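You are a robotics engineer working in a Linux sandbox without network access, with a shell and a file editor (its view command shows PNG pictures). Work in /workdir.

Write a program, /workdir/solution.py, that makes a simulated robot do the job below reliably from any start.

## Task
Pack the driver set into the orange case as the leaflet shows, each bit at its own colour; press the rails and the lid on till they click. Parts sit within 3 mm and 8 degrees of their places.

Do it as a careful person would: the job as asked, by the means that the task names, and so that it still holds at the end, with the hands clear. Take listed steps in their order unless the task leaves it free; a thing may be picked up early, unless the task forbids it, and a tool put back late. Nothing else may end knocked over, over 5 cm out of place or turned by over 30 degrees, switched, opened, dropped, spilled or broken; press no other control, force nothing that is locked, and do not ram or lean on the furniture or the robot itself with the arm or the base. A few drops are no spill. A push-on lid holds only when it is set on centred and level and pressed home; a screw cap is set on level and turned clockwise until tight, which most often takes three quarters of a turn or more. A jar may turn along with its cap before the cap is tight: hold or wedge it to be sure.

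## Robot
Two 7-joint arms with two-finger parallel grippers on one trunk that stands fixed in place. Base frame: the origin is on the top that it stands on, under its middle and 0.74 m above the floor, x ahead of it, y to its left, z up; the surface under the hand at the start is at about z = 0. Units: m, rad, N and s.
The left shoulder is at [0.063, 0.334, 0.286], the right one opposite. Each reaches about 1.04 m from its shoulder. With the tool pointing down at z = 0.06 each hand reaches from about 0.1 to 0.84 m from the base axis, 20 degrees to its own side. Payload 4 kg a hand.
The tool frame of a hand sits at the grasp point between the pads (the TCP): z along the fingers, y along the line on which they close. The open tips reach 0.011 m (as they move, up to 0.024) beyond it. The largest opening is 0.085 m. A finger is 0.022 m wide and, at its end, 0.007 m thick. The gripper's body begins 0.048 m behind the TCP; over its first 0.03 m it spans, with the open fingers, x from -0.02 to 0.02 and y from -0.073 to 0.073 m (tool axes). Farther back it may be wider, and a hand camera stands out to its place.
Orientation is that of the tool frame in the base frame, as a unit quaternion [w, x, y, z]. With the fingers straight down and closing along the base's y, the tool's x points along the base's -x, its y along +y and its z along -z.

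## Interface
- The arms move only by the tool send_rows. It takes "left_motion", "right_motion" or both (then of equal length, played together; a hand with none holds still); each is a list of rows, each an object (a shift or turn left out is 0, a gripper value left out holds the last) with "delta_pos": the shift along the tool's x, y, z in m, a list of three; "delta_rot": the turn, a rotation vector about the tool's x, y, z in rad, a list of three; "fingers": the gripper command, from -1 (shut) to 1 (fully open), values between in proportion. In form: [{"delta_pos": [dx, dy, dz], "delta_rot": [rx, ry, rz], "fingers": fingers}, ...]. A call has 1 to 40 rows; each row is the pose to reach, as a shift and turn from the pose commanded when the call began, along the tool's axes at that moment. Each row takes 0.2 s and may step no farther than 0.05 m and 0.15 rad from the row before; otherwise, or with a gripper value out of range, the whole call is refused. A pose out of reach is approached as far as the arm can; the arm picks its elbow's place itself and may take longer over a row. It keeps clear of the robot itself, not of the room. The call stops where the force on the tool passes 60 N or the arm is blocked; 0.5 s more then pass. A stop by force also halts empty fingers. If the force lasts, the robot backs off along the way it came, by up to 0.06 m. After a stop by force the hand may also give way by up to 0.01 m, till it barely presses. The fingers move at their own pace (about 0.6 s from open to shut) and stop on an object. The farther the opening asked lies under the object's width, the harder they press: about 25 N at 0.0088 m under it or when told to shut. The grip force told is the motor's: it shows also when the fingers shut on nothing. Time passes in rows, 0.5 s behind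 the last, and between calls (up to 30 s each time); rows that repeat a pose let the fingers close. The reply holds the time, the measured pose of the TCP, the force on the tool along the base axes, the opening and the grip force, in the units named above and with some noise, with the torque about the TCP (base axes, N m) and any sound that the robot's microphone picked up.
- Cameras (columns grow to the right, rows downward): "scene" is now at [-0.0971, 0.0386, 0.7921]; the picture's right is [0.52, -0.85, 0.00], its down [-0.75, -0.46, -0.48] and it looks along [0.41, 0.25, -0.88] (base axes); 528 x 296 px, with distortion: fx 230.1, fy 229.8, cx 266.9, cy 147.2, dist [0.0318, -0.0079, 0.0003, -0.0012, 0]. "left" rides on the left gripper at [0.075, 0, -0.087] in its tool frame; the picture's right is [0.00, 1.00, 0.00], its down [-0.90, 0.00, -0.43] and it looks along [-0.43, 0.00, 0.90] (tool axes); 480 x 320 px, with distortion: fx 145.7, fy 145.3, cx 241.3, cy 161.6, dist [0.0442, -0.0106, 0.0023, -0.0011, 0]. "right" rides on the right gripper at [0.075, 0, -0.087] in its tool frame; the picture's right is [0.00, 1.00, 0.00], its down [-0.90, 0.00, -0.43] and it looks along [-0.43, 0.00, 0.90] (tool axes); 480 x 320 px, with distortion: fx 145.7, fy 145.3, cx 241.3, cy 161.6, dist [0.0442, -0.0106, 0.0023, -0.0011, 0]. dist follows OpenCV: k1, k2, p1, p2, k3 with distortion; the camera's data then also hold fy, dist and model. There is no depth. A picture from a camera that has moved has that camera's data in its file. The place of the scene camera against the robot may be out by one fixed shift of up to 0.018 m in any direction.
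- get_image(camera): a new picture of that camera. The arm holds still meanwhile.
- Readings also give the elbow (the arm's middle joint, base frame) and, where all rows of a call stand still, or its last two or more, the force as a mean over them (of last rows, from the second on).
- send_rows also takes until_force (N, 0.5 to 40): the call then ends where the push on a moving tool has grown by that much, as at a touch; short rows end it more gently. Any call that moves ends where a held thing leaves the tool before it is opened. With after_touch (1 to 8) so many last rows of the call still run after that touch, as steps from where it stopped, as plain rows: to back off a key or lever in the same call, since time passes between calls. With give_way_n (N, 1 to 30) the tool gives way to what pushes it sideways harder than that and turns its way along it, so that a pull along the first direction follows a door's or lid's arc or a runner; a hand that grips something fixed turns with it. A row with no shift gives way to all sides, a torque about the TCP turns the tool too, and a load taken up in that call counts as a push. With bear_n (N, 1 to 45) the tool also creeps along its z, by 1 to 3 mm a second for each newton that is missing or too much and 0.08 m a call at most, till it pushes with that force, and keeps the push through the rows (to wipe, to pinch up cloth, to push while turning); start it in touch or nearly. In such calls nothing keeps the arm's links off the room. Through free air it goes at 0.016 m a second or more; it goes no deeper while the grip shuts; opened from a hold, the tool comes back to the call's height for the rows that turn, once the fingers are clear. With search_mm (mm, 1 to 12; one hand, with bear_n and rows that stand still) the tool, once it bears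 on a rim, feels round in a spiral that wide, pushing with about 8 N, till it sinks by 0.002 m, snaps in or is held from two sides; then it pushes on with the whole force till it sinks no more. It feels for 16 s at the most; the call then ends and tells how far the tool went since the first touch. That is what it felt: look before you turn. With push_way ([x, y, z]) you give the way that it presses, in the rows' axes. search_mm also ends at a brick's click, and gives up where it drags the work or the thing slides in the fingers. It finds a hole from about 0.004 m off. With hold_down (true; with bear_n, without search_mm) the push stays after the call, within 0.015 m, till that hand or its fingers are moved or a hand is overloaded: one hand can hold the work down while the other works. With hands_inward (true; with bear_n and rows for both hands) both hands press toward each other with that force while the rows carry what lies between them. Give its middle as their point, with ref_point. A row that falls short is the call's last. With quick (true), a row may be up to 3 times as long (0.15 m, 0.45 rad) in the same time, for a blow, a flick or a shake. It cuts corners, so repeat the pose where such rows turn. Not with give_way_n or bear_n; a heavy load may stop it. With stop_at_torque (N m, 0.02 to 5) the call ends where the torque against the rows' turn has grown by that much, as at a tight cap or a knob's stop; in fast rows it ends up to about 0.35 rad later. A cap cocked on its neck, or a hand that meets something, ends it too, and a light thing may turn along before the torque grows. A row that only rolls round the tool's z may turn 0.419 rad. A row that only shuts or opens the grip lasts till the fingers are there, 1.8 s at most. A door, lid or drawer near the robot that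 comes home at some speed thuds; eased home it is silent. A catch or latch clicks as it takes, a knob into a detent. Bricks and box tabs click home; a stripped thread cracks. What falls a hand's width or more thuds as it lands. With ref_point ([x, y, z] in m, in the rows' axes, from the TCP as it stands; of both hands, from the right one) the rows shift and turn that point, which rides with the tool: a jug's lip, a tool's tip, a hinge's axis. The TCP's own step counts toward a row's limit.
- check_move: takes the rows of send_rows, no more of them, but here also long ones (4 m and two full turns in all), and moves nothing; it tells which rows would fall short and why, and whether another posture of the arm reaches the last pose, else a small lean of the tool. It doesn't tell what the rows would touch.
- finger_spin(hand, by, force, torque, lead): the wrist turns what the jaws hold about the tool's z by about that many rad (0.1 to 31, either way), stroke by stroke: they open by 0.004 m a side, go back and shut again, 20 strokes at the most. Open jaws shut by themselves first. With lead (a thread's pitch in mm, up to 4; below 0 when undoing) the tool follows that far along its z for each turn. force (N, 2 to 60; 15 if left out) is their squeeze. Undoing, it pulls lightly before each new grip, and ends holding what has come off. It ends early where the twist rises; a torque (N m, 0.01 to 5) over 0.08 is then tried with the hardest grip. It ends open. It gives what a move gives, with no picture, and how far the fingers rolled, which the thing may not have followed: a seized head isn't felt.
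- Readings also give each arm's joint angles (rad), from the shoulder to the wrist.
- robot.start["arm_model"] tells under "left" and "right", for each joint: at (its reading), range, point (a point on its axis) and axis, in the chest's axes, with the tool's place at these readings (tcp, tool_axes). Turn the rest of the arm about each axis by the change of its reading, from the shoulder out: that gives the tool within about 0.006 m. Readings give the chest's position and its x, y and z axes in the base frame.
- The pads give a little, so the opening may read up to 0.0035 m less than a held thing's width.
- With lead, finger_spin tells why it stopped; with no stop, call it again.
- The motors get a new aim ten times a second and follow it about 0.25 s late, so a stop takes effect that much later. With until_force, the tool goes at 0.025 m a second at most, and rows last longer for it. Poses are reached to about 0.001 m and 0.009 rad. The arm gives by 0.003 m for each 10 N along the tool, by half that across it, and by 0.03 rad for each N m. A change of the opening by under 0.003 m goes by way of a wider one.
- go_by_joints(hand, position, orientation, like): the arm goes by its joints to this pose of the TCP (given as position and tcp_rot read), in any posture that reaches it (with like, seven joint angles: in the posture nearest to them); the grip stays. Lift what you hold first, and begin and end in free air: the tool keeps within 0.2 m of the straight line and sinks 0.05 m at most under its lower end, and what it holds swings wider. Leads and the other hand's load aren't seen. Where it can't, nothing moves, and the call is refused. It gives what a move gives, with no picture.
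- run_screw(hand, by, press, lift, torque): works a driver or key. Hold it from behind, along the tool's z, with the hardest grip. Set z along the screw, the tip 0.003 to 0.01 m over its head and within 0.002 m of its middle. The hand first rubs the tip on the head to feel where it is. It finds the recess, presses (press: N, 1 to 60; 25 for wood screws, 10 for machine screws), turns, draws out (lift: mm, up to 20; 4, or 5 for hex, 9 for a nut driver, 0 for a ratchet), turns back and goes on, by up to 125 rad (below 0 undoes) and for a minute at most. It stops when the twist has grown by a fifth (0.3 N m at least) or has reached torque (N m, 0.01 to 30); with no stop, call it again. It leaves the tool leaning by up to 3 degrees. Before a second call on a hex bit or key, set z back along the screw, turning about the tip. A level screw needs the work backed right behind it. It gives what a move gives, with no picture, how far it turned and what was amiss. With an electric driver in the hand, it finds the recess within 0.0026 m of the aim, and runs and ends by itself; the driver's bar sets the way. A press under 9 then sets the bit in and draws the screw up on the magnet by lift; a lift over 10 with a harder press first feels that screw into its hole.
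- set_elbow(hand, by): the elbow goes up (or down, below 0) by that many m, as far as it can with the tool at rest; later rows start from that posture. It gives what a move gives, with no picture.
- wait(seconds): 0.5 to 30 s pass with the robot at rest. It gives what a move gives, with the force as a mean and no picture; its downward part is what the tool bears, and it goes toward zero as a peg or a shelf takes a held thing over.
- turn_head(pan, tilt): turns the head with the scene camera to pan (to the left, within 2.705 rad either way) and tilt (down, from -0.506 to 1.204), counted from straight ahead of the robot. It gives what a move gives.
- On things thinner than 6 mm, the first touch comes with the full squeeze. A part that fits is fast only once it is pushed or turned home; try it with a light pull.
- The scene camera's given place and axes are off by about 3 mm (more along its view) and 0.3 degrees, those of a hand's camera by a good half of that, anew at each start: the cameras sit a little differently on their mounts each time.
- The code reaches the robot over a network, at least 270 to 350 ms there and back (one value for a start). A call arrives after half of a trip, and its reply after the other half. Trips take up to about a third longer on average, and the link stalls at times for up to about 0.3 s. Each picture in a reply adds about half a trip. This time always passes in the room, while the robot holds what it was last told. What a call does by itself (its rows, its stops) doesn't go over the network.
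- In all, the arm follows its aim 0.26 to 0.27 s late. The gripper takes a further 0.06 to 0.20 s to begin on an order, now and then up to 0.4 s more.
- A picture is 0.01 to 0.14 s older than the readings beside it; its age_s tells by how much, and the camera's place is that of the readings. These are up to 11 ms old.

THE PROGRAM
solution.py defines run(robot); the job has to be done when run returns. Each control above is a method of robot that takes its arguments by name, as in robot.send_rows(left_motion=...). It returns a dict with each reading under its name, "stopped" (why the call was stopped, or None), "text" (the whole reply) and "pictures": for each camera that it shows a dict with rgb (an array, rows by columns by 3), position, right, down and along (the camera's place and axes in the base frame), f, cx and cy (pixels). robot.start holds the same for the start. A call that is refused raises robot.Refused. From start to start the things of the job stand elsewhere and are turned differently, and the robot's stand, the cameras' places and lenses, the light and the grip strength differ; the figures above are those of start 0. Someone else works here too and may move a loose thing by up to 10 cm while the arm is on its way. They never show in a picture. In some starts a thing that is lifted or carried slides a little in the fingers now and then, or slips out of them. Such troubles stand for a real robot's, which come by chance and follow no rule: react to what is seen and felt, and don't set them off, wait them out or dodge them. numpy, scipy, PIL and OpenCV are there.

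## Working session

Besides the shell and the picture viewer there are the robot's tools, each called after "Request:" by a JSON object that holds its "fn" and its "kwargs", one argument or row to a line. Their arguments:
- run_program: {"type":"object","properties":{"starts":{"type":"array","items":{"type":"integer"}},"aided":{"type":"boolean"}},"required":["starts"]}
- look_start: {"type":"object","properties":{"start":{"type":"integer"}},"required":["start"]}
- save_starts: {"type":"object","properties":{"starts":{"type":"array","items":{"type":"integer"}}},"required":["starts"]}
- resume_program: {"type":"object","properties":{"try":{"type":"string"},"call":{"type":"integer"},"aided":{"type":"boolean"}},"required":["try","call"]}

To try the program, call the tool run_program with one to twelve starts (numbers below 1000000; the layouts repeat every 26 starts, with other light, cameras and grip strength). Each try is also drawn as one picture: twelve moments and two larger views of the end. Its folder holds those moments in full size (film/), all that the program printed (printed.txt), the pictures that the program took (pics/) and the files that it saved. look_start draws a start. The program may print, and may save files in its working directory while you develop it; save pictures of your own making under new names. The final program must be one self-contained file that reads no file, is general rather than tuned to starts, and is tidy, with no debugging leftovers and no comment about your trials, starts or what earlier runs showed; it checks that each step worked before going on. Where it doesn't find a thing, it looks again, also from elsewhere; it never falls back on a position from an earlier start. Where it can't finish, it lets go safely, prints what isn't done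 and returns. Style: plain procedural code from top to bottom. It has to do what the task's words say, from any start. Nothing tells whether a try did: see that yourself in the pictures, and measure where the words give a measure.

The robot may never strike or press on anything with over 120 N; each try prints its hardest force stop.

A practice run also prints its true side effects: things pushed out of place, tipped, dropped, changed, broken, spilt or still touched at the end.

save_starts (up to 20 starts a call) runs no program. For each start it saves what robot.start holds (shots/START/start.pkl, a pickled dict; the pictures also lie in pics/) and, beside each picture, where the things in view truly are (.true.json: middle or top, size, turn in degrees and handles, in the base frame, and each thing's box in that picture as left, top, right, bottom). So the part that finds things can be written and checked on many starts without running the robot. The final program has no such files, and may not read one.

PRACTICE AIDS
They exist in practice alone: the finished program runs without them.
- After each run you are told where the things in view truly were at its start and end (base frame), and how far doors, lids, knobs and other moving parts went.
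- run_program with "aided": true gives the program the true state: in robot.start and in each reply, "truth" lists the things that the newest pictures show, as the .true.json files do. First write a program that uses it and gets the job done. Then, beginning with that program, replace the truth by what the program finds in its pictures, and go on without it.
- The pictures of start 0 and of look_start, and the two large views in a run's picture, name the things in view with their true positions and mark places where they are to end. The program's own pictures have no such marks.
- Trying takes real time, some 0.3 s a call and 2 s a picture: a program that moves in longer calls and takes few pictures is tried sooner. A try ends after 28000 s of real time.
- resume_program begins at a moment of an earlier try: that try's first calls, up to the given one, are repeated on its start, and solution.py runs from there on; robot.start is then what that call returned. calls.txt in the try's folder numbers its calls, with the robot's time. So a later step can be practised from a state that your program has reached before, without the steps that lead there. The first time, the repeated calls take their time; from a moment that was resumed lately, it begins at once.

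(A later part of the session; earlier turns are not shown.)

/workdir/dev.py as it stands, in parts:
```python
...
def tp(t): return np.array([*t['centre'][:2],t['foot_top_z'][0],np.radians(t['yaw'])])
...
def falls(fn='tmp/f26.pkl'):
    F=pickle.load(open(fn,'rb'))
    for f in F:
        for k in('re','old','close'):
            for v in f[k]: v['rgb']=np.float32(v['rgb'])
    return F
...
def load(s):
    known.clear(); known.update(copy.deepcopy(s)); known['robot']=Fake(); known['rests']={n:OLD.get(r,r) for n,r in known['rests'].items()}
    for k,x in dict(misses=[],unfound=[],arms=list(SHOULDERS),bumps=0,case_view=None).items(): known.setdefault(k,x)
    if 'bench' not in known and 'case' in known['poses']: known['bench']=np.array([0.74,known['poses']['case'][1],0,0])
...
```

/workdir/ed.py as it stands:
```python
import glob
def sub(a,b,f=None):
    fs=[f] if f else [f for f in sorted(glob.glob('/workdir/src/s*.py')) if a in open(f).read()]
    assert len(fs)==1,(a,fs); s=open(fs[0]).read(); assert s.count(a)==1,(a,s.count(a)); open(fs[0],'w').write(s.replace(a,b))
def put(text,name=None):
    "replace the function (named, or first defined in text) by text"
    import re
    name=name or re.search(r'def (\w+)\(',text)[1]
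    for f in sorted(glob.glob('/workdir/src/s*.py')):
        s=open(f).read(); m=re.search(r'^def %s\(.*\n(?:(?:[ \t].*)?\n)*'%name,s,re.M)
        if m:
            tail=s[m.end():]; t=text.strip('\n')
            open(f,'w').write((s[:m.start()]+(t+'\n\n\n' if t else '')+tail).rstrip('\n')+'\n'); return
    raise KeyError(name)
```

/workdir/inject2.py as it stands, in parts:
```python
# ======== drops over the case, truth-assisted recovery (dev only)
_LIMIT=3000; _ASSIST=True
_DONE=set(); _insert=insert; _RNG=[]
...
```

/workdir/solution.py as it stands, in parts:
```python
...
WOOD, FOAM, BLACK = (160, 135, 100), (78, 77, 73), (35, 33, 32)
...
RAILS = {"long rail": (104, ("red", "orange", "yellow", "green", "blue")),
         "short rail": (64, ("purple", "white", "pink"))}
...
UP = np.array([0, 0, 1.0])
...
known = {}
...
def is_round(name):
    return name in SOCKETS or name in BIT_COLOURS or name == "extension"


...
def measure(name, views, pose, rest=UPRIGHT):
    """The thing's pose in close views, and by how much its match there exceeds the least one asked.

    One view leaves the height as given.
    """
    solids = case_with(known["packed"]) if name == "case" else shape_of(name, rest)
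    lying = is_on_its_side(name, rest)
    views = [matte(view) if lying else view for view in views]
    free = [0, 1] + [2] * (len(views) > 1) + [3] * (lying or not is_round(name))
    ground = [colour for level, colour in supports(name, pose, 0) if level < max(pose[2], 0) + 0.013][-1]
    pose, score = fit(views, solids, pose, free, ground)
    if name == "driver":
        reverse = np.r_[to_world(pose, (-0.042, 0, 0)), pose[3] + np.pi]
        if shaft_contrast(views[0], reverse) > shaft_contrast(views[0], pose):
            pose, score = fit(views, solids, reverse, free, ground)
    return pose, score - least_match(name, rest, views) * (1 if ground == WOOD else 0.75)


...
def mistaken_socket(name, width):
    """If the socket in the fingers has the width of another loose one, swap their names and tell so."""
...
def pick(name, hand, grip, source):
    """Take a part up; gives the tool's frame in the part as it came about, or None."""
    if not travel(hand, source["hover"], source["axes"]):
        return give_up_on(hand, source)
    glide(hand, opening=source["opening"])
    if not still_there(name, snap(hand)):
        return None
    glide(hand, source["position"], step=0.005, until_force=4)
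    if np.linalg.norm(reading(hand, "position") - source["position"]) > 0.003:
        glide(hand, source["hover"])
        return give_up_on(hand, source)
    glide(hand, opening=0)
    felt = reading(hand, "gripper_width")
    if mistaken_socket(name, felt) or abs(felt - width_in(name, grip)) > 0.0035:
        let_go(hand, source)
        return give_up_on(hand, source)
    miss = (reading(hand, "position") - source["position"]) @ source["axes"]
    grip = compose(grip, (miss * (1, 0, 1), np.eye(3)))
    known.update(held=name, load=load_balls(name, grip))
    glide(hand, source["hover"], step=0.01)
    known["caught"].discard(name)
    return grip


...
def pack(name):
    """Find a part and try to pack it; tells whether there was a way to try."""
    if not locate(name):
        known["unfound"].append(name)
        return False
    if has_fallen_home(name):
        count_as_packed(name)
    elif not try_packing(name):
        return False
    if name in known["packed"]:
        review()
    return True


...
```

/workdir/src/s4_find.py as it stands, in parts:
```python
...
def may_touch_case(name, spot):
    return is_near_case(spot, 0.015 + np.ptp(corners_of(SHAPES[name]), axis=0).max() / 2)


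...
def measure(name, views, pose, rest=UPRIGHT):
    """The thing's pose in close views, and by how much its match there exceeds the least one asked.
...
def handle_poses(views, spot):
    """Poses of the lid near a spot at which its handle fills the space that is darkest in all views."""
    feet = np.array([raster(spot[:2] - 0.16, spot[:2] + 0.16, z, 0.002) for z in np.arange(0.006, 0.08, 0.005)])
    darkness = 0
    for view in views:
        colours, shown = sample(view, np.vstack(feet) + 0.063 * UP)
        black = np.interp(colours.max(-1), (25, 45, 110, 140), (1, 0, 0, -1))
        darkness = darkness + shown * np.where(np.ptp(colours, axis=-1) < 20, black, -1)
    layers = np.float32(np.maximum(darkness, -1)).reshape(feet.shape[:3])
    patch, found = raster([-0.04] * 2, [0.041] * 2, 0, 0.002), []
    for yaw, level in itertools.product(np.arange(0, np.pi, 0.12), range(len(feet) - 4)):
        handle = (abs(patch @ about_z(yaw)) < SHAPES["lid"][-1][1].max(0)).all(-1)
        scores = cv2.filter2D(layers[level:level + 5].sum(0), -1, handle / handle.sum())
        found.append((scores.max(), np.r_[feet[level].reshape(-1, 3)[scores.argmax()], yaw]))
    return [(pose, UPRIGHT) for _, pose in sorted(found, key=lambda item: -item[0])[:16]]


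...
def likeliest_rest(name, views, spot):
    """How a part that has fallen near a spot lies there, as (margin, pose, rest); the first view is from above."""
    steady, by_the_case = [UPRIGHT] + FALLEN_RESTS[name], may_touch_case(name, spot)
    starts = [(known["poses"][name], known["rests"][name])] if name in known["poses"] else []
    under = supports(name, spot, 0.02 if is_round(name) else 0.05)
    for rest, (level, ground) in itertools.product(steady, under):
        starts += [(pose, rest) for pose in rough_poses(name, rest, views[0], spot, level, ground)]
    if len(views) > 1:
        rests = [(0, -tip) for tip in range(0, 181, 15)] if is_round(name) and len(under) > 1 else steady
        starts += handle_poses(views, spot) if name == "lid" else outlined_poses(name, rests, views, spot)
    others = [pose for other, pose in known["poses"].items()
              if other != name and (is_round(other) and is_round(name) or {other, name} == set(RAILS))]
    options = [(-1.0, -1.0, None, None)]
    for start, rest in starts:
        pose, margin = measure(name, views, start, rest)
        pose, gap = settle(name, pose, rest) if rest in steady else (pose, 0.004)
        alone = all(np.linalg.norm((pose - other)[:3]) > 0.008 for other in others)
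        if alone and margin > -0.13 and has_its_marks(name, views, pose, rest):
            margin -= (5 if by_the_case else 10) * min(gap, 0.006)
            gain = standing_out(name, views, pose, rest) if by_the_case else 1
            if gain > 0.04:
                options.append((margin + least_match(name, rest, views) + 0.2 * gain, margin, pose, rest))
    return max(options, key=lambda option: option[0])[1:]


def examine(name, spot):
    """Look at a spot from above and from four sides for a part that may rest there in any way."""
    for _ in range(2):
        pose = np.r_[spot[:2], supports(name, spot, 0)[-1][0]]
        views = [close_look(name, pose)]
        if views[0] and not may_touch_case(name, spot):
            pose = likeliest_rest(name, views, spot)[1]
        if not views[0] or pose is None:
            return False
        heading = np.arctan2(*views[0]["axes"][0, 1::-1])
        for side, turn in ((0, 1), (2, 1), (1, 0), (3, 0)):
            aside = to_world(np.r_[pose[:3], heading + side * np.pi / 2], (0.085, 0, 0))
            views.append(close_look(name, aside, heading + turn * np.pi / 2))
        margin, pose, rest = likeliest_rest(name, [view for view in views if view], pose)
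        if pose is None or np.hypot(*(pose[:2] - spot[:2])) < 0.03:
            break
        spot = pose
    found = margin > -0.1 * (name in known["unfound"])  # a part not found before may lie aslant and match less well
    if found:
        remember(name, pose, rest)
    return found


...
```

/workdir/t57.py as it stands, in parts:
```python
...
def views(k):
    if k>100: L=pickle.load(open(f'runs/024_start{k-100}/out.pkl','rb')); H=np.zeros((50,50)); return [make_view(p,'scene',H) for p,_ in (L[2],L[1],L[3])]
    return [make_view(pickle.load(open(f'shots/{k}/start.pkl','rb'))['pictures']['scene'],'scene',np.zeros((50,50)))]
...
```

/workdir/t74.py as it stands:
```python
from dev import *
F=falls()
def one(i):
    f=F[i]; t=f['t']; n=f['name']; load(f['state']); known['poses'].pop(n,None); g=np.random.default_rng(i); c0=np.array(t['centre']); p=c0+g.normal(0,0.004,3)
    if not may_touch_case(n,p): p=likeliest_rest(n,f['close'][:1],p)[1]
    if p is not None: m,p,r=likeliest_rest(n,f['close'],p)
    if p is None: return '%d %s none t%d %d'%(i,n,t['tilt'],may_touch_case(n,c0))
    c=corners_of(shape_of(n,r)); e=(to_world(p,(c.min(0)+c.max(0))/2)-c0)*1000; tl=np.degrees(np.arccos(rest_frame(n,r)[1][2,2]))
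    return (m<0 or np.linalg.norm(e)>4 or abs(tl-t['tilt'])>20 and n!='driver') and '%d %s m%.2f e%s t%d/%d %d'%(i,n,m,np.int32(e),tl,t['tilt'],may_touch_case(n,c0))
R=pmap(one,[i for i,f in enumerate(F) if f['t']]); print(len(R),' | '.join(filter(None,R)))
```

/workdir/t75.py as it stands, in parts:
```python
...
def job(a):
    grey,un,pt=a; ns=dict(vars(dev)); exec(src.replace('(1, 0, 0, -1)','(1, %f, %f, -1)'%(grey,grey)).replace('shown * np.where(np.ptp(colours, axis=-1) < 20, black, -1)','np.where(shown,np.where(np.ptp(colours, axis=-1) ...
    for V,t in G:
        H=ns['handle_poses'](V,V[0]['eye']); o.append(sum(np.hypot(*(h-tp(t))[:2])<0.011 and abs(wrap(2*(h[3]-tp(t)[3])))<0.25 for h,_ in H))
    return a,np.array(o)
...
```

```bash
cd /workdir && export OMP_NUM_THREADS=1; python - <<'EOF'
from ed import *
sub('(1, 0, 0, -1))','(1, 0.3, 0.3, -1))'); sub('np.ptp(colours, axis=-1) < 20, black','np.ptp(colours, axis=-1) < 24, black')
sub('if views[0] and not may_touch_case(name, spot):','if views[0] and name != "lid" and not may_touch_case(name, spot):')
sub('''              if other != name and (is_round(other) and is_round(name) or {other, name} == set(RAILS))]
''','''              if other != name and (is_round(other) and is_round(name) or {other, name} == set(RAILS))]
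    others += known["mirages"].get(name, [])
''')
sub('''    if mistaken_socket(name, felt) or''','''    if felt < 0.003:
        known["mirages"].setdefault(name, []).append(source["pose"])
    if mistaken_socket(name, felt) or''')
sub('''        known["unfound"].append(name)
''','''        known["unfound"].append(name)
        known["mirages"].pop(name, None)
''')
sub('''    known["caught"].discard(name)
    return grip''','''    known["caught"].discard(name)
    known["mirages"].pop(name, None)
    return grip''')
sub('misses=[],','misses=[], mirages={},')
EOF
sed -i 's/_LIMIT=3000; _ASSIST=True/_LIMIT=3400; _ASSIST=False/; s/(0.85 if group==_RNG\[1\] or name==.lid. else 0.12)/(0.9 if name=="lid" else (0.85,0.55,0.45)[group] if group==_RNG[1] else 0.04)/' inject2.py; grep -c "0.55,0.45" inject2.py
python t74.py; python t72.py 41,67,77,98,12,54,27,32,63,65,42,56,0,2,3,8,13,26,64,80; cat src/s*.py harness.py inject2.py > solution.py; python -c "import runpy; runpy.run_path('solution.py')"; python -m pyflakes <(cat src/s*.py) 2>&1 | head
```

```text
1
python3.13: No module named pyflakes
multiprocessing.pool.RemoteTraceback: 
"""
Traceback (most recent call last):
  File "/workdir/t74.py", line 5, in one
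    if not may_touch_case(n,p): p=likeliest_rest(n,f['close'][:1],p)[1]
                                  ~~~~~~~~~~~~~~^^^^^^^^^^^^^^^^^^^^
  File "/workdir/src/s4_find.py", line 500, in likeliest_rest
    others += known["mirages"].get(name, [])
              ~~~~~^^^^^^^^^^^
KeyError: 'mirages'
"""

The above exception was the direct cause of the following exception:

Traceback (most recent call last):
  File "/workdir/t74.py", line 10, in <module>
    R=pmap(one,[i for i,f in enumerate(F) if f['t']]); print(len(R),' | '.join(filter(None,R)))
  File "/workdir/dev.py", line 57, in pmap
    with multiprocessing.Pool(2) as p: return p.map(f,xs,1)
                                              ~~~~~^^^^^^^^
KeyError: 'mirages'
multiprocessing.pool.RemoteTraceback: 
"""
Traceback (most recent call last):
  File "/workdir/t72.py", line 9, in job
    m,pose,rest=likeliest_rest(n,d['views'],spot)
                ~~~~~~~~~~~~~~^^^^^^^^^^^^^^^^^^^
  File "/workdir/src/s4_find.py", line 500, in likeliest_rest
    others += known["mirages"].get(name, [])
              ~~~~~^^^^^^^^^^^
KeyError: 'mirages'
"""

The above exception was the direct cause of the following exception:

Traceback (most recent call last):
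  File "/workdir/t72.py", line 16, in <module>
    t=time.time(); R=pmap(job,[i for i,d in enumerate(D) if (str(i) in sel.split(',') if sel[0].isdigit() else {'r':is_round(d['name']),'l':not is_round(d['name']),'s':d['name'] in SOCKETS,'b':d['name'] in BIT_COLOURS,'c':d['name'] in CATCHES,'n':i>=100}[sel])])
                     ~~~~^^^^^^^^^^^^^^^^^^^^^^^^^^^^^^^^^^^^^^^^^^^^^^^^^^^^^^^^^^^^^^^^^^^^^^^^^^^^^^^^^^^^^^^^^^^^^^^^^^^^^^^^^^^^^^^^^^^^^^^^^^^^^^^^^^^^^^^^^^^^^^^^^^^^^^^^^^^^^^^^^^^^^^^^^^^^^^^^^^^^^^^^^^^^^^^^^^^^^^^^^^^^^^^^^^^^^^^^^^^^^^^^^^^^^^^^^^^^^
  File "/workdir/dev.py", line 57, in pmap
    with multiprocessing.Pool(2) as p: return p.map(f,xs,1)
                                              ~~~~~^^^^^^^^
KeyError: 'mirages'
```

```bash
cd /workdir && export OMP_NUM_THREADS=1; sed -i 's/dict(misses=\[\],/dict(mirages={},misses=[],/' dev.py; sed -i "s/if not may_touch_case(n,p)/if n!='lid' and not may_touch_case(n,p)/" t74.py; (python t74.py; python t72.py 41,67,77,98,12,54,27,32,63,65,42,56,0,2,3,8,13,26,64,80) 2>&1 | cut -c1-700 | tail -5
```

```text
80 21 lid m-0.02 e[0 1 0] t0/0 0 | 46 lid m-0.00 e[0 6 0] t0/11 1
12 orange m0.19 e3,-1 t119/53 10s | 54 pink m0.23 e3,-3 t150/38 11s
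bad 2 of 20 124
```

```bash
cd /workdir && export OMP_NUM_THREADS=1; cat > t75.py <<'EOF'
from dev import *
F=falls()
for i,f in enumerate(F):
    if f['name']!='lid' or not f['t']: continue
    load(f['state']); known['poses'].pop('lid',None); p=tp(f['t']); V=f['close']
    R=[measure('lid',V,h) for h,_ in handle_poses(V,p)]
    print(i,' '.join('%d,%d(%.2f)'%(1000*np.hypot(*(q-p)[:2]),1000*q[2],m) for q,m in R))
EOF
python t75.py
```

```text
10 1,2(0.03) 1,2(0.03) 1,2(0.03) 1,2(0.03) 1,2(0.03) 1,2(0.03) 1,2(0.04) 1,2(0.03) 1,2(0.03) 1,2(0.03) 1,2(0.03) 1,2(0.03) 1,2(0.04) 4,19(-0.24) 3,11(-0.20) 3,20(-0.26)
21 1,2(-0.00) 1,2(0.00) 1,2(-0.00) 1,3(-0.07) 1,2(-0.00) 1,2(-0.00) 2,11(-0.23) 0,2(-0.01) 4,19(-0.14) 0,2(-0.01) 0,2(0.00) 0,18(-0.15) 4,19(-0.14) 4,19(-0.19) 1,6(-0.28) 1,2(-0.00)
46 6,15(-0.06) 6,15(-0.06) 6,15(-0.05) 6,15(-0.06) 6,16(-0.01) 6,16(-0.01) 6,15(0.01) 6,15(-0.06) 6,15(-0.06) 4,13(-0.10) 6,17(0.02) 6,17(0.01) 6,16(-0.06) 6,18(0.03) 6,16(-0.04) 5,24(-0.07)
59 1,2(0.08) 1,1(0.08) 1,1(0.08) 1,1(0.08) 1,1(0.08) 1,1(0.04) 2,16(-0.07) 1,1(0.08) 3,21(-0.11) 3,21(-0.09) 0,2(0.02) 1,13(-0.08) 2,9(-0.24) 2,13(-0.22) 3,21(-0.09) 2,21(-0.08)
68 0,2(0.10) 0,2(0.09) 0,2(0.10) 0,2(0.09) 1,11(-0.03) 0,2(0.09) 0,2(0.07) 1,12(-0.03) 0,2(0.08) 1,2(-0.03) 0,9(-0.05) 0,10(-0.04) 154,17(-0.20) 1,2(0.01) 159,11(-0.22) 3,23(-0.17)
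80 1,1(0.10) 1,1(0.10) 0,3(0.04) 0,5(0.02) 1,1(0.10) 1,1(0.07) 1,19(-0.14) 1,1(0.10) 1,19(-0.14) 1,19(-0.13) 0,14(-0.22) 0,10(-0.23) 1,19(-0.13) 2,19(-0.14) 0,11(-0.24) 0,12(-0.22)
```

```bash
cd /workdir && export OMP_NUM_THREADS=1; python - <<'EOF'
from ed import *
sub('np.arange(0.006, 0.08, 0.005)','np.arange(0.003, 0.08, 0.005)'); sub('+ 0.063 * UP','+ 0.066 * UP')
sub('(1 if ground == WOOD else 0.75)','(0.75 if fallen or ground == FOAM else 1)')
EOF
sed -i "s/if f\['t'\]\])/if f['t'] and (len(sys.argv)<2 or f['name']==sys.argv[1])])/" t74.py; (python t74.py lid; python t72.py 20,21,22,23,33,42,55,56,68,69) 2>&1 | cut -c1-700 | tail -5;  cat src/s*.py harness.py inject2.py > solution.py; cp -r src src_v32
```

```text
6 46 lid m0.07 e[ 0  6 -1] t0/11 1

bad 0 of 10 70
```

Request:
{"fn": "run_program", "kwargs": {
  "starts": [316,317,318,319,320,321,322,323,324,325,326,327],
  "aided": true
}}

```text
start 316: the program ran to its end; ended at 2432 s after 915 calls; force stops 0; side effects: none; picture: runs/032_start316/film.png
truly, at the start (base frame, m): orange driver case middle [0.306, -0.002, 0.01], turned -85.0 degrees; red collar bit middle [0.402, -0.276, 0.033], turned -96.0 degrees; orange collar bit middle [0.41, -0.199, 0.033], turned -96.0 degrees; yellow collar bit middle [0.397, -0.328, 0.033], turned -96.0 degrees; green collar bit middle [0.415, -0.147, 0.033], turned -96.0 degrees; blue collar bit middle [0.407, -0.224, 0.033], turned -96.0 degrees; purple collar bit middle [0.399, -0.302, 0.033], turned -96.0 degrees; white collar bit middle [0.413, -0.173, 0.033], turned -96.0 degrees; pink collar bit middle [0.405, -0.25, 0.033], turned -96.0 degrees; eight millimetre socket middle [0.489, -0.287, 0.014], turned -141.0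 degrees; ten millimetre socket middle [0.286, -0.165, 0.014], turned -111.0 degrees; twelve millimetre socket middle [0.437, 0.017, 0.014], turned -46.0 degrees; fourteen millimetre socket middle [0.186, -0.237, 0.014], turned -175.0 degrees; seventeen millimetre socket middle [0.386, -0.448, 0.014], turned 31.0 degrees; ratchet middle [0.122, 0.107, 0.012], turned 7.0 degrees; teal bit driver middle [0.156, -0.135, 0.011], turned 63.0 degrees
truly, at the end (base frame, m): orange driver case middle [0.306, -0.002, 0.01], turned -85.0 degrees; red collar bit middle [0.353, 0.078, 0.045], turned -89.0 degrees; orange collar bit middle [0.357, 0.059, 0.045], turned -82.0 degrees; yellow collar bit middle [0.359, 0.037, 0.045], turned -76.0 degrees; green collar bit middle [0.361, 0.019, 0.045], turned -88.0 degrees; blue collar bit middle [0.363, -0.001, 0.045], turned -84.0 degrees; purple collar bit middle [0.363, -0.033, 0.045], turned -53.0 degrees; white collar bit middle [0.365, -0.053, 0.045], turned -75.0 degrees; pink collar bit middle [0.37, -0.073, 0.045], turned -28.0 degrees; eight millimetre socket middle [0.316, 0.074, 0.024], turned -68.0 degrees; ten millimetre socket middle [0.318, 0.049, 0.024], turned -142.0 degrees; twelve millimetre socket middle [0.32, 0.021, 0.024], turned -47.0 degrees; fourteen millimetre socket middle [0.323, -0.009, 0.024], turned -74.0 degrees; seventeen millimetre socket middle [0.326, -0.042, 0.024], turned 95.0 degrees; extension bar middle [0.329, -0.074, 0.037], turned -65.0 degrees; ratchet middle [0.288, -0.004, 0.026], turned -85.0 degrees

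start 317: the program ran to its end; ended at 3404 s after 1206 calls; force stops 0; side effects: kit bit white is still touched; picture: runs/032_start317/film.png
truly, at the start (base frame, m): orange driver case middle [0.354, 0.159, 0.01], turned -92.0 degrees; red collar bit middle [0.425, -0.187, 0.033], turned -94.0 degrees; orange collar bit middle [0.431, -0.109, 0.033], turned -94.0 degrees; yellow collar bit middle [0.422, -0.239, 0.033], turned -94.0 degrees; green collar bit middle [0.434, -0.057, 0.033], turned -94.0 degrees; blue collar bit middle [0.429, -0.135, 0.033], turned -94.0 degrees; purple collar bit middle [0.424, -0.213, 0.033], turned -94.0 degrees; white collar bit middle [0.432, -0.083, 0.033], turned -94.0 degrees; pink collar bit middle [0.427, -0.161, 0.033], turned -94.0 degrees; eight millimetre socket middle [0.329, 0.022, 0.014], turned -176.0 degrees; ten millimetre socket middle [0.199, -0.179, 0.014], turned 122.0 degrees; twelve millimetre socket middle [0.492, 0.163, 0.014], turned 137.0 degrees; fourteen millimetre socket middle [0.316, -0.148, 0.014], turned 106.0 degrees; seventeen millimetre socket middle [0.38, 0.005, 0.014], turned -44.0 degrees; extension bar middle [0.252, -0.122, 0.027], turned -80.0 degrees; ratchet middle [0.222, -0.028, 0.012], turned 176.0 degrees
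truly, at the end (base frame, m): orange driver case middle [0.354, 0.159, 0.01], turned -92.0 degrees; green collar bit middle [0.349, -0.009, 0.025], turned 106.0 degrees; purple collar bit middle [0.407, 0.121, 0.045], turned -48.0 degrees; white collar bit middle [0.312, -0.198, 0.161], turned 16.0 degrees; pink collar bit middle [0.426, -0.161, 0.033], turned -94.0 degrees; twelve millimetre socket middle [0.37, 0.18, 0.024], turned 88.0 degrees; fourteen millimetre socket middle [0.369, 0.151, 0.024], turned 100.0 degrees; seventeen millimetre socket middle [0.369, 0.118, 0.024], turned -92.0 degrees; extension bar middle [0.367, 0.085, 0.037], turned -20.0 degrees; ratchet middle [0.335, 0.16, 0.026], turned -91.0 degrees; teal bit driver middle [0.301, 0.162, 0.025], turned -92.0 degrees; long bit rail middle [0.409, 0.194, 0.021], turned -91.0 degrees; short bit rail middle [0.406, 0.102, 0.021], turned -92.0 degrees; clear case lid middle [0.422, 0.428, 0.046], turned -85.0 degrees; long beech block middle [0.427, -0.148, 0.009], turned -94.0 degrees; torch head middle [0.34, -0.434, 0.028], turned -90.0 degrees

start 318: the program ran to its end; ended at 3403 s after 1182 calls; force stops 0; side effects: none; picture: runs/032_start318/film.png
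truly, at the start (base frame, m): orange driver case middle [0.375, 0.167, 0.01], turned -88.0 degrees; red collar bit middle [0.425, -0.148, 0.033], turned -89.0 degrees; orange collar bit middle [0.424, -0.07, 0.033], turned -89.0 degrees; yellow collar bit middle [0.427, -0.2, 0.033], turned -89.0 degrees; green collar bit middle [0.422, -0.018, 0.033], turned -89.0 degrees; blue collar bit middle [0.424, -0.096, 0.033], turned -89.0 degrees; purple collar bit middle [0.426, -0.174, 0.033], turned -89.0 degrees; white collar bit middle [0.423, -0.044, 0.033], turned -89.0 degrees; pink collar bit middle [0.425, -0.122, 0.033], turned -89.0 degrees; eight millimetre socket middle [0.348, -0.194, 0.014], turned -144.0 degrees; ten millimetre socket middle [0.287, -0.109, 0.014], turned 144.0 degrees; twelve millimetre socket middle [0.112, 0.039, 0.014], turned 25.0 degrees; fourteen millimetre socket middle [0.267, -0.012, 0.014], turned 0.0 degrees; seventeen millimetre socket middle [0.422, 0.032, 0.014], turned -117.0 degrees; extension bar middle [0.284, -0.155, 0.027], turned -59.0 degrees; ratchet middle [0.089, -0.152, 0.012], turned -168.0 degrees
truly, at the end (base frame, m): orange driver case middle [0.375, 0.167, 0.01], turned -88.0 degrees; red collar bit middle [0.427, 0.244, 0.045], turned -88.0 degrees; orange collar bit middle [0.428, 0.225, 0.045], turned -89.0 degrees; yellow collar bit middle [0.428, 0.205, 0.045], turned -88.0 degrees; green collar bit middle [0.412, 0.157, 0.03], turned -140.0 degrees; blue collar bit middle [0.43, 0.164, 0.045], turned -51.0 degrees; purple collar bit middle [0.431, 0.133, 0.045], turned -58.0 degrees; white collar bit middle [0.431, 0.113, 0.045], turned -58.0 degrees; pink collar bit middle [0.431, 0.093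, 0.045], turned -62.0 degrees; eight millimetre socket middle [0.389, 0.243, 0.024], turned -131.0 degrees; ten millimetre socket middle [0.39, 0.217, 0.024], turned 179.0 degrees; twelve millimetre socket middle [0.391, 0.19, 0.024], turned 56.0 degrees; fourteen millimetre socket middle [0.391, 0.159, 0.024], turned 35.0 degrees; seventeen millimetre socket middle [0.393, 0.127, 0.024], turned -134.0 degrees; extension bar middle [0.393, 0.094, 0.037], turned -87.0 degrees; ratchet middle [0.357, 0.167, 0.026], turned -88.0 degrees

start 319: the program ran to its end; ended at 3406 s after 1160 calls; force stops 0; side effects: none; picture: runs/032_start319/film.png
truly, at the start (base frame, m): orange driver case middle [0.364, 0.249, 0.01], turned -78.0 degrees; red collar bit middle [0.475, -0.034, 0.033], turned -90.0 degrees; orange collar bit middle [0.475, 0.044, 0.033], turned -90.0 degrees; yellow collar bit middle [0.475, -0.086, 0.033], turned -90.0 degrees; green collar bit middle [0.475, 0.096, 0.033], turned -90.0 degrees; blue collar bit middle [0.475, 0.018, 0.033], turned -90.0 degrees; purple collar bit middle [0.475, -0.06, 0.033], turned -90.0 degrees; white collar bit middle [0.475, 0.07, 0.033], turned -90.0 degrees; pink collar bit middle [0.475, -0.008, 0.033], turned -90.0 degrees; eight millimetre socket middle [0.245, 0.351, 0.014], turned -41.0 degrees; ten millimetre socket middle [0.62, -0.108, 0.014], turned -1.0 degrees; twelve millimetre socket middle [0.205, -0.051, 0.014], turned -46.0 degrees; fourteen millimetre socket middle [0.323, -0.124, 0.014], turned -45.0 degrees; seventeen millimetre socket middle [0.12, 0.09, 0.014], turned -169.0 degrees; extension bar middle [0.35, 0.019, 0.027], turned -108.0 degrees; ratchet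 middle [0.587, -0.009, 0.012], turned -112.0 degrees
truly, at the end (base frame, m): orange driver case middle [0.364, 0.249, 0.01], turned -78.0 degrees; red collar bit middle [0.4, 0.335, 0.045], turned -78.0 degrees; orange collar bit middle [0.405, 0.316, 0.045], turned -106.0 degrees; yellow collar bit middle [0.409, 0.295, 0.045], turned -76.0 degrees; green collar bit middle [0.413, 0.276, 0.045], turned 160.0 degrees; blue collar bit middle [0.417, 0.257, 0.045], turned 93.0 degrees; purple collar bit middle [0.4, 0.249, 0.026], turned 23.0 degrees; eight millimetre socket middle [0.363, 0.326, 0.024], turned -35.0 degrees; ten millimetre socket middle [0.369, 0.301, 0.024], turned 72.0 degrees; twelve millimetre socket middle [0.375, 0.275, 0.024], turned -134.0 degrees; fourteen millimetre socket middle [0.382, 0.245, 0.024], turned 164.0 degrees; seventeen millimetre socket middle [0.388, 0.212, 0.024], turned 67.0 degrees; extension bar middle [0.395, 0.18, 0.037], turned -126.0 degrees; ratchet middle [0.345, 0.245, 0.026], turned -78.0 degrees; teal bit driver middle [0.313, 0.24, 0.025], turned -78.0 degrees; long bit rail middle [0.409, 0.296, 0.021], turned -78.0 degrees

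start 320: the program ran to its end; ended at 3403 s after 1302 calls; force stops 0; side effects: none; picture: runs/032_start320/film.png
truly, at the start (base frame, m): orange driver case middle [0.384, 0.167, 0.01], turned -91.0 degrees; red collar bit middle [0.399, -0.197, 0.033], turned -99.0 degrees; orange collar bit middle [0.411, -0.12, 0.033], turned -99.0 degrees; yellow collar bit middle [0.391, -0.248, 0.033], turned -99.0 degrees; green collar bit middle [0.42, -0.068, 0.033], turned -99.0 degrees; blue collar bit middle [0.407, -0.145, 0.033], turned -99.0 degrees; purple collar bit middle [0.395, -0.222, 0.033], turned -99.0 degrees; white collar bit middle [0.415, -0.094, 0.033], turned -99.0 degrees; pink collar bit middle [0.403, -0.171, 0.033], turned -99.0 degrees; ten millimetre socket middle [0.321, -0.01, 0.014], turned -86.0 degrees; twelve millimetre socket middle [0.476, -0.057, 0.014], turned 146.0 degrees; fourteen millimetre socket middle [0.141, 0.038, 0.014], turned -174.0 degrees; seventeen millimetre socket middle [0.39, 0.014, 0.014], turned -54.0 degrees; ratchet middle [0.181, 0.278, 0.012], turned 44.0 degrees; teal bit driver middle [0.19, 0.093, 0.011], turned -99.0 degrees; long bit rail middle [0.19, 0.453, 0.011], turned 144.0 degrees
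truly, at the end (base frame, m): orange driver case middle [0.384, 0.167, 0.01], turned -90.0 degrees; green collar bit middle [0.42, -0.068, 0.033], turned -99.0 degrees; twelve millimetre socket middle [0.476, -0.057, 0.014], turned 146.0 degrees; fourteen millimetre socket middle [0.141, 0.038, 0.014], turned -174.0 degrees; seventeen millimetre socket middle [0.39, 0.014, 0.014], turned -54.0 degrees; extension bar middle [0.161, -0.122, 0.027], turned -103.0 degrees; ratchet middle [0.365, 0.167, 0.026], turned -91.0 degrees; teal bit driver middle [0.332, 0.17, 0.025], turned -91.0 degrees; long bit rail middle [0.438, 0.202, 0.021], turned -90.0 degrees; short bit rail middle [0.438, 0.11, 0.021], turned -91.0 degrees; clear case lid middle [0.399, 0.416, 0.046], turned 91.0 degrees; long torch body middle [0.37, -0.634, 0.066], turned -90.0 degrees; reflector middle [0.38, -0.514, 0.014], turned -90.0 degrees; leaflet middle [0.609, -0.634, 0.133], turned -90.0 degrees; burnt lamp module middle [0.29, -0.514, 0.012], turned -90.0 degrees; torch head middle [0.34, -0.434, 0.028], turned -90.0 degrees

start 321: the program ran to its end; ended at 2278 s after 755 calls; force stops 0; side effects: none; picture: runs/032_start321/film.png
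truly, at the start (base frame, m): orange driver case middle [0.388, 0.369, 0.01], turned -91.0 degrees; red collar bit middle [0.365, 0.019, 0.033], turned -93.0 degrees; orange collar bit middle [0.37, 0.097, 0.033], turned -93.0 degrees; yellow collar bit middle [0.362, -0.033, 0.033], turned -93.0 degrees; green collar bit middle [0.373, 0.149, 0.033], turned -93.0 degrees; blue collar bit middle [0.368, 0.071, 0.033], turned -93.0 degrees; purple collar bit middle [0.364, -0.007, 0.033], turned -93.0 degrees; white collar bit middle [0.372, 0.123, 0.033], turned -93.0 degrees; pink collar bit middle [0.367, 0.045, 0.033], turned -93.0 degrees; eight millimetre socket middle [0.352, 0.201, 0.014], turned -17.0 degrees; ten millimetre socket middle [0.493, -0.12, 0.014], turned 137.0 degrees; twelve millimetre socket middle [0.257, 0.065, 0.014], turned -127.0 degrees; fourteen millimetre socket middle [0.452, -0.019, 0.014], turned 24.0 degrees; seventeen millimetre socket middle [0.15, 0.321, 0.014], turned -138.0 degrees; extension bar middle [0.293, 0.017, 0.027], turned -80.0 degrees; ratchet middle [0.071, 0.242, 0.012], turned -4.0 degrees
truly, at the end (base frame, m): orange driver case middle [0.388, 0.369, 0.01], turned -91.0 degrees; red collar bit middle [0.443, 0.443, 0.045], turned -94.0 degrees; orange collar bit middle [0.443, 0.424, 0.045], turned -93.0 degrees; yellow collar bit middle [0.443, 0.404, 0.045], turned -94.0 degrees; green collar bit middle [0.443, 0.384, 0.045], turned -78.0 degrees; eight millimetre socket middle [0.419, 0.495, 0.006], turned 6.0 degrees; ten millimetre socket middle [0.406, 0.418, 0.024], turned -158.0 degrees; twelve millimetre socket middle [0.405, 0.39, 0.024], turned -113.0 degrees; fourteen millimetre socket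 middle [0.404, 0.361, 0.024], turned 55.0 degrees; seventeen millimetre socket middle [0.403, 0.328, 0.024], turned -171.0 degrees; extension bar middle [0.402, 0.295, 0.037], turned -7.0 degrees; ratchet middle [0.369, 0.369, 0.026], turned -91.0 degrees; teal bit driver middle [0.337, 0.372, 0.025], turned -90.0 degrees; long bit rail middle [0.443, 0.404, 0.021], turned -91.0 degrees; short bit rail middle [0.441, 0.312, 0.021], turned -91.0 degrees; clear case lid middle [0.406, 0.607, 0.046], turned -84.0 degrees

start 322: the program ran to its end; ended at 2120 s after 787 calls; force stops 0; side effects: none; picture: runs/032_start322/film.png
truly, at the start (base frame, m): orange driver case middle [0.307, 0.21, 0.01], turned 162.0 degrees; red collar bit middle [0.469, -0.032, 0.033], turned -92.0 degrees; orange collar bit middle [0.472, 0.046, 0.033], turned -92.0 degrees; yellow collar bit middle [0.467, -0.084, 0.033], turned -92.0 degrees; green collar bit middle [0.474, 0.098, 0.033], turned -92.0 degrees; blue collar bit middle [0.471, 0.02, 0.033], turned -92.0 degrees; purple collar bit middle [0.468, -0.058, 0.033], turned -92.0 degrees; white collar bit middle [0.473, 0.072, 0.033], turned -92.0 degrees; pink collar bit middle [0.47, -0.006, 0.033], turned -92.0 degrees; eight millimetre socket middle [0.379, 0.079, 0.014], turned -105.0 degrees; ten millimetre socket middle [0.357, 0.004, 0.014], turned 111.0 degrees; twelve millimetre socket middle [0.381, -0.052, 0.014], turned -19.0 degrees; fourteen millimetre socket middle [0.414, 0.044, 0.014], turned 97.0 degrees; seventeen millimetre socket middle [0.552, -0.051, 0.014], turned -177.0 degrees; extension bar middle [0.211, -0.027, 0.027], turned -110.0 degrees; ratchet middle [0.396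, -0.189, 0.012], turned -172.0 degrees
truly, at the end (base frame, m): orange driver case middle [0.307, 0.21, 0.01], turned 162.0 degrees; red collar bit middle [0.363, 0.135, 0.045], turned -19.0 degrees; orange collar bit middle [0.343, 0.141, 0.045], turned -18.0 degrees; yellow collar bit middle [0.324, 0.148, 0.045], turned -18.0 degrees; green collar bit middle [0.306, 0.154, 0.045], turned -18.0 degrees; blue collar bit middle [0.287, 0.162, 0.045], turned -16.0 degrees; purple collar bit middle [0.256, 0.17, 0.045], turned -49.0 degrees; white collar bit middle [0.238, 0.179, 0.045], turned -79.0 degrees; pink collar bit middle [0.219, 0.185, 0.045], turned -76.0 degrees; eight millimetre socket middle [0.374, 0.171, 0.024], turned -66.0 degrees; ten millimetre socket middle [0.349, 0.179, 0.024], turned 107.0 degrees; twelve millimetre socket middle [0.323, 0.188, 0.024], turned -8.0 degrees; fourteen millimetre socket middle [0.295, 0.198, 0.024], turned 99.0 degrees; seventeen millimetre socket middle [0.263, 0.208, 0.024], turned -113.0 degrees; ratchet middle [0.314, 0.228, 0.026], turned 162.0 degrees; teal bit driver middle [0.326, 0.258, 0.025], turned 162.0 degrees

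start 323: the program ran to its end; ended at 2589 s after 932 calls; force stops 0; side effects: none; picture: runs/032_start323/film.png
truly, at the start (base frame, m): orange driver case middle [0.24, 0.149, 0.01], turned 97.0 degrees; red collar bit middle [0.484, -0.133, 0.033], turned -90.0 degrees; orange collar bit middle [0.483, -0.055, 0.033], turned -90.0 degrees; yellow collar bit middle [0.484, -0.185, 0.033], turned -90.0 degrees; green collar bit middle [0.483, -0.003, 0.033], turned -90.0 degrees; blue collar bit middle [0.483, -0.081, 0.033], turned -90.0 degrees; purple collar bit middle [0.484, -0.159, 0.033], turned -90.0 degrees; white collar bit middle [0.483, -0.029, 0.033], turned -90.0 degrees; pink collar bit middle [0.483, -0.107, 0.033], turned -90.0 degrees; eight millimetre socket middle [0.286, -0.061, 0.014], turned 47.0 degrees; ten millimetre socket middle [0.295, -0.277, 0.014], turned -119.0 degrees; twelve millimetre socket middle [0.277, -0.174, 0.014], turned 55.0 degrees; fourteen millimetre socket middle [0.347, 0.01, 0.014], turned -141.0 degrees; seventeen millimetre socket middle [0.593, -0.118, 0.014], turned 49.0 degrees; extension bar middle [0.414, -0.118, 0.027], turned -64.0 degrees; ratchet middle [0.39, -0.274, 0.012], turned -108.0 degrees
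truly, at the end (base frame, m): orange driver case middle [0.24, 0.149, 0.01], turned 97.0 degrees; ten millimetre socket middle [0.23, 0.097, 0.024], turned -116.0 degrees; twelve millimetre socket middle [0.227, 0.126, 0.024], turned 48.0 degrees; fourteen millimetre socket middle [0.223, 0.155, 0.024], turned -102.0 degrees; seventeen millimetre socket middle [0.219, 0.188, 0.024], turned 54.0 degrees; extension bar middle [0.215, 0.22, 0.037], turned 2.0 degrees; ratchet middle [0.259, 0.151, 0.026], turned 97.0 degrees; teal bit driver middle [0.292, 0.154, 0.025], turned 97.0 degrees; long bit rail middle [0.191, 0.107, 0.021], turned 97.0 degrees; short bit rail middle [0.18, 0.198, 0.021], turned 97.0 degrees; clear case lid middle [0.24, 0.149, 0.056], turned 97.0 degrees; long torch body middle [0.37, -0.634, 0.066], turned -90.0 degrees; burnt lamp module middle [0.29, -0.514, 0.012], turned -90.0 degrees

start 324: the program ran to its end; ended at 2758 s after 1104 calls; force stops 0; side effects: none; picture: runs/032_start324/film.png
truly, at the start (base frame, m): orange driver case middle [0.405, 0.152, 0.01], turned -99.0 degrees; red collar bit middle [0.442, -0.126, 0.033], turned -93.0 degrees; orange collar bit middle [0.446, -0.048, 0.033], turned -93.0 degrees; yellow collar bit middle [0.44, -0.178, 0.033], turned -93.0 degrees; green collar bit middle [0.448, 0.004, 0.033], turned -93.0 degrees; blue collar bit middle [0.445, -0.074, 0.033], turned -93.0 degrees; purple collar bit middle [0.441, -0.152, 0.033], turned -93.0 degrees; white collar bit middle [0.447, -0.022, 0.033], turned -93.0 degrees; pink collar bit middle [0.443, -0.1, 0.033], turned -93.0 degrees; eight millimetre socket middle [0.327, -0.064, 0.014], turned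 -161.0 degrees; ten millimetre socket middle [0.245, -0.04, 0.014], turned 105.0 degrees; twelve millimetre socket middle [0.283, -0.284, 0.014], turned -56.0 degrees; fourteen millimetre socket middle [0.213, -0.125, 0.014], turned -146.0 degrees; seventeen millimetre socket middle [0.373, -0.112, 0.014], turned -95.0 degrees; extension bar middle [0.29, -0.137, 0.027], turned -86.0 degrees; ratchet middle [0.1, 0.06, 0.012], turned 83.0 degrees
truly, at the end (base frame, m): orange driver case middle [0.405, 0.152, 0.01], turned -98.0 degrees; seventeen millimetre socket middle [0.415, 0.11, 0.024], turned -60.0 degrees; ratchet middle [0.387, 0.155, 0.026], turned -98.0 degrees; teal bit driver middle [0.354, 0.162, 0.025], turned -98.0 degrees; long bit rail middle [0.464, 0.18, 0.021], turned -98.0 degrees; short bit rail middle [0.45, 0.089, 0.021], turned -99.0 degrees; clear case lid middle [0.405, 0.152, 0.056], turned -99.0 degrees; long torch body middle [0.37, -0.634, 0.066], turned -90.0 degrees; burnt lamp module middle [0.29, -0.514, 0.012], turned -90.0 degrees

start 325: the program ran to its end; ended at 3403 s after 1070 calls; force stops 0; side effects: none; picture: runs/032_start325/film.png
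truly, at the start (base frame, m): orange driver case middle [0.365, 0.145, 0.01], turned -89.0 degrees; red collar bit middle [0.506, -0.155, 0.033], turned -79.0 degrees; orange collar bit middle [0.491, -0.079, 0.033], turned -79.0 degrees; yellow collar bit middle [0.515, -0.206, 0.033], turned -79.0 degrees; green collar bit middle [0.481, -0.028, 0.033], turned -79.0 degrees; blue collar bit middle [0.496, -0.104, 0.033], turned -79.0 degrees; purple collar bit middle [0.51, -0.181, 0.033], turned -79.0 degrees; white collar bit middle [0.486, -0.053, 0.033], turned -79.0 degrees; pink collar bit middle [0.501, -0.13, 0.033], turned -79.0 degrees; eight millimetre socket middle [0.303, -0.306, 0.014], turned 52.0 degrees; ten millimetre socket middle [0.355, -0.074, 0.014], turned 88.0 degrees; twelve millimetre socket middle [0.44, -0.309, 0.014], turned -46.0 degrees; fourteen millimetre socket middle [0.271, -0.175, 0.014], turned -78.0 degrees; seventeen millimetre socket middle [0.145, -0.015, 0.014], turned 144.0 degrees; extension bar middle [0.307, -0.222, 0.027], turned -118.0 degrees; ratchet middle [0.412, -0.086, 0.012], turned -105.0 degrees
truly, at the end (base frame, m): orange driver case middle [0.365, 0.145, 0.01], turned -89.0 degrees; red collar bit middle [0.506, -0.155, 0.033], turned -79.0 degrees; orange collar bit middle [0.491, -0.079, 0.033], turned -79.0 degrees; green collar bit middle [0.481, -0.028, 0.033], turned -79.0 degrees; blue collar bit middle [0.496, -0.104, 0.033], turned -79.0 degrees; purple collar bit middle [0.419, 0.11, 0.045], turned -88.0 degrees; white collar bit middle [0.42, 0.089, 0.045], turned -89.0 degrees; pink collar bit middle [0.42, 0.069, 0.045], turned -89.0 degrees; seventeen millimetre socket middle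 [0.381, 0.104, 0.024], turned 112.0 degrees; extension bar middle [0.382, 0.071, 0.037], turned -117.0 degrees; ratchet middle [0.346, 0.144, 0.026], turned -88.0 degrees; teal bit driver middle [0.313, 0.146, 0.025], turned -89.0 degrees; long bit rail middle [0.461, 0.176, 0.01], turned -88.0 degrees; short bit rail middle [0.42, 0.09, 0.021], turned -89.0 degrees; clear case lid middle [0.305, 0.412, 0.046], turned 129.0 degrees; leaflet middle [0.576, 0.227, 0.133], turned -88.0 degrees

start 326: the program ran to its end; ended at 3401 s after 1082 calls; force stops 0; side effects: none; picture: runs/032_start326/film.png
truly, at the start (base frame, m): orange driver case middle [0.361, 0.236, 0.01], turned -89.0 degrees; red collar bit middle [0.448, -0.048, 0.033], turned -87.0 degrees; orange collar bit middle [0.443, 0.03, 0.033], turned -87.0 degrees; yellow collar bit middle [0.451, -0.1, 0.033], turned -87.0 degrees; green collar bit middle [0.44, 0.082, 0.033], turned -87.0 degrees; blue collar bit middle [0.445, 0.004, 0.033], turned -87.0 degrees; purple collar bit middle [0.45, -0.074, 0.033], turned -87.0 degrees; white collar bit middle [0.442, 0.056, 0.033], turned -87.0 degrees; pink collar bit middle [0.446, -0.022, 0.033], turned -87.0 degrees; eight millimetre socket middle [0.358, -0.011, 0.014], turned 23.0 degrees; ten millimetre socket middle [0.603, -0.115, 0.014], turned -26.0 degrees; twelve millimetre socket middle [0.492, 0.379, 0.014], turned -144.0 degrees; fourteen millimetre socket middle [0.301, 0.089, 0.014], turned -54.0 degrees; seventeen millimetre socket middle [0.657, -0.008, 0.014], turned 26.0 degrees; extension bar middle [0.261, -0.026, 0.027], turned -51.0 degrees; ratchet middle [0.322, -0.158, 0.012], turned -124.0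 degrees
truly, at the end (base frame, m): orange driver case middle [0.362, 0.236, 0.01], turned -89.0 degrees; red collar bit middle [0.413, 0.313, 0.045], turned -88.0 degrees; orange collar bit middle [0.417, 0.293, 0.045], turned -93.0 degrees; yellow collar bit middle [0.395, 0.253, 0.026], turned 17.0 degrees; green collar bit middle [0.44, 0.082, 0.033], turned -86.0 degrees; blue collar bit middle [0.445, 0.004, 0.033], turned -86.0 degrees; purple collar bit middle [0.45, -0.074, 0.033], turned -86.0 degrees; white collar bit middle [0.442, 0.056, 0.033], turned -86.0 degrees; pink collar bit middle [0.446, -0.022, 0.033], turned -86.0 degrees; eight millimetre socket middle [0.376, 0.312, 0.024], turned 30.0 degrees; ten millimetre socket middle [0.377, 0.287, 0.024], turned 11.0 degrees; twelve millimetre socket middle [0.377, 0.259, 0.024], turned -172.0 degrees; fourteen millimetre socket middle [0.378, 0.228, 0.024], turned -1.0 degrees; seventeen millimetre socket middle [0.379, 0.195, 0.024], turned 63.0 degrees; extension bar middle [0.379, 0.162, 0.037], turned -19.0 degrees; ratchet middle [0.342, 0.235, 0.026], turned -89.0 degrees

start 327: the program ran to its end; ended at 3402 s after 1274 calls; force stops 0; side effects: none; picture: runs/032_start327/film.png
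truly, at the start (base frame, m): orange driver case middle [0.319, 0.232, 0.01], turned -81.0 degrees; red collar bit middle [0.388, -0.109, 0.033], turned -87.0 degrees; orange collar bit middle [0.384, -0.031, 0.033], turned -87.0 degrees; yellow collar bit middle [0.391, -0.161, 0.033], turned -87.0 degrees; green collar bit middle [0.382, 0.021, 0.033], turned -87.0 degrees; blue collar bit middle [0.386, -0.057, 0.033], turned -87.0 degrees; purple collar bit middle [0.39, -0.135, 0.033], turned -87.0 degrees; white collar bit middle [0.383, -0.005, 0.033], turned -87.0 degrees; pink collar bit middle [0.387, -0.083, 0.033], turned -87.0 degrees; eight millimetre socket middle [0.23, -0.087, 0.014], turned 14.0 degrees; ten millimetre socket middle [0.183, -0.017, 0.014], turned -38.0 degrees; twelve millimetre socket middle [0.554, -0.113, 0.014], turned -31.0 degrees; fourteen millimetre socket middle [0.371, -0.237, 0.014], turned -79.0 degrees; seventeen millimetre socket middle [0.1, 0.186, 0.014], turned 88.0 degrees; ratchet middle [0.324, -0.029, 0.012], turned -89.0 degrees; teal bit driver middle [0.241, 0.033, 0.011], turned -82.0 degrees
truly, at the end (base frame, m): orange driver case middle [0.319, 0.232, 0.01], turned -81.0 degrees; twelve millimetre socket middle [0.331, 0.257, 0.024], turned -108.0 degrees; fourteen millimetre socket middle [0.335, 0.227, 0.024], turned -68.0 degrees; seventeen millimetre socket middle [0.341, 0.194, 0.024], turned 78.0 degrees; ratchet middle [0.3, 0.23, 0.026], turned -81.0 degrees; teal bit driver middle [0.267, 0.227, 0.025], turned -81.0 degrees; long bit rail middle [0.367, 0.276, 0.021], turned -82.0 degrees; short bit rail middle [0.38, 0.185, 0.021], turned -82.0 degrees; clear case lid middle [0.306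, 0.469, 0.046], turned 80.0 degrees; burnt lamp module middle [0.24, -0.464, 0.012], turned -90.0 degrees; reflector middle [0.33, -0.464, 0.014], turned -90.0 degrees; torch head middle [0.29, -0.384, 0.028], turned -90.0 degrees; long torch body middle [0.32, -0.584, 0.066], turned -90.0 degrees; leaflet middle [0.559, -0.584, 0.133], turned -90.0 degrees; red scrap tray middle [0.395, -0.769, 0.011], turned -90.0 degrees; long beech block middle [0.386, -0.07, 0.009], turned -87.0 degrees
```

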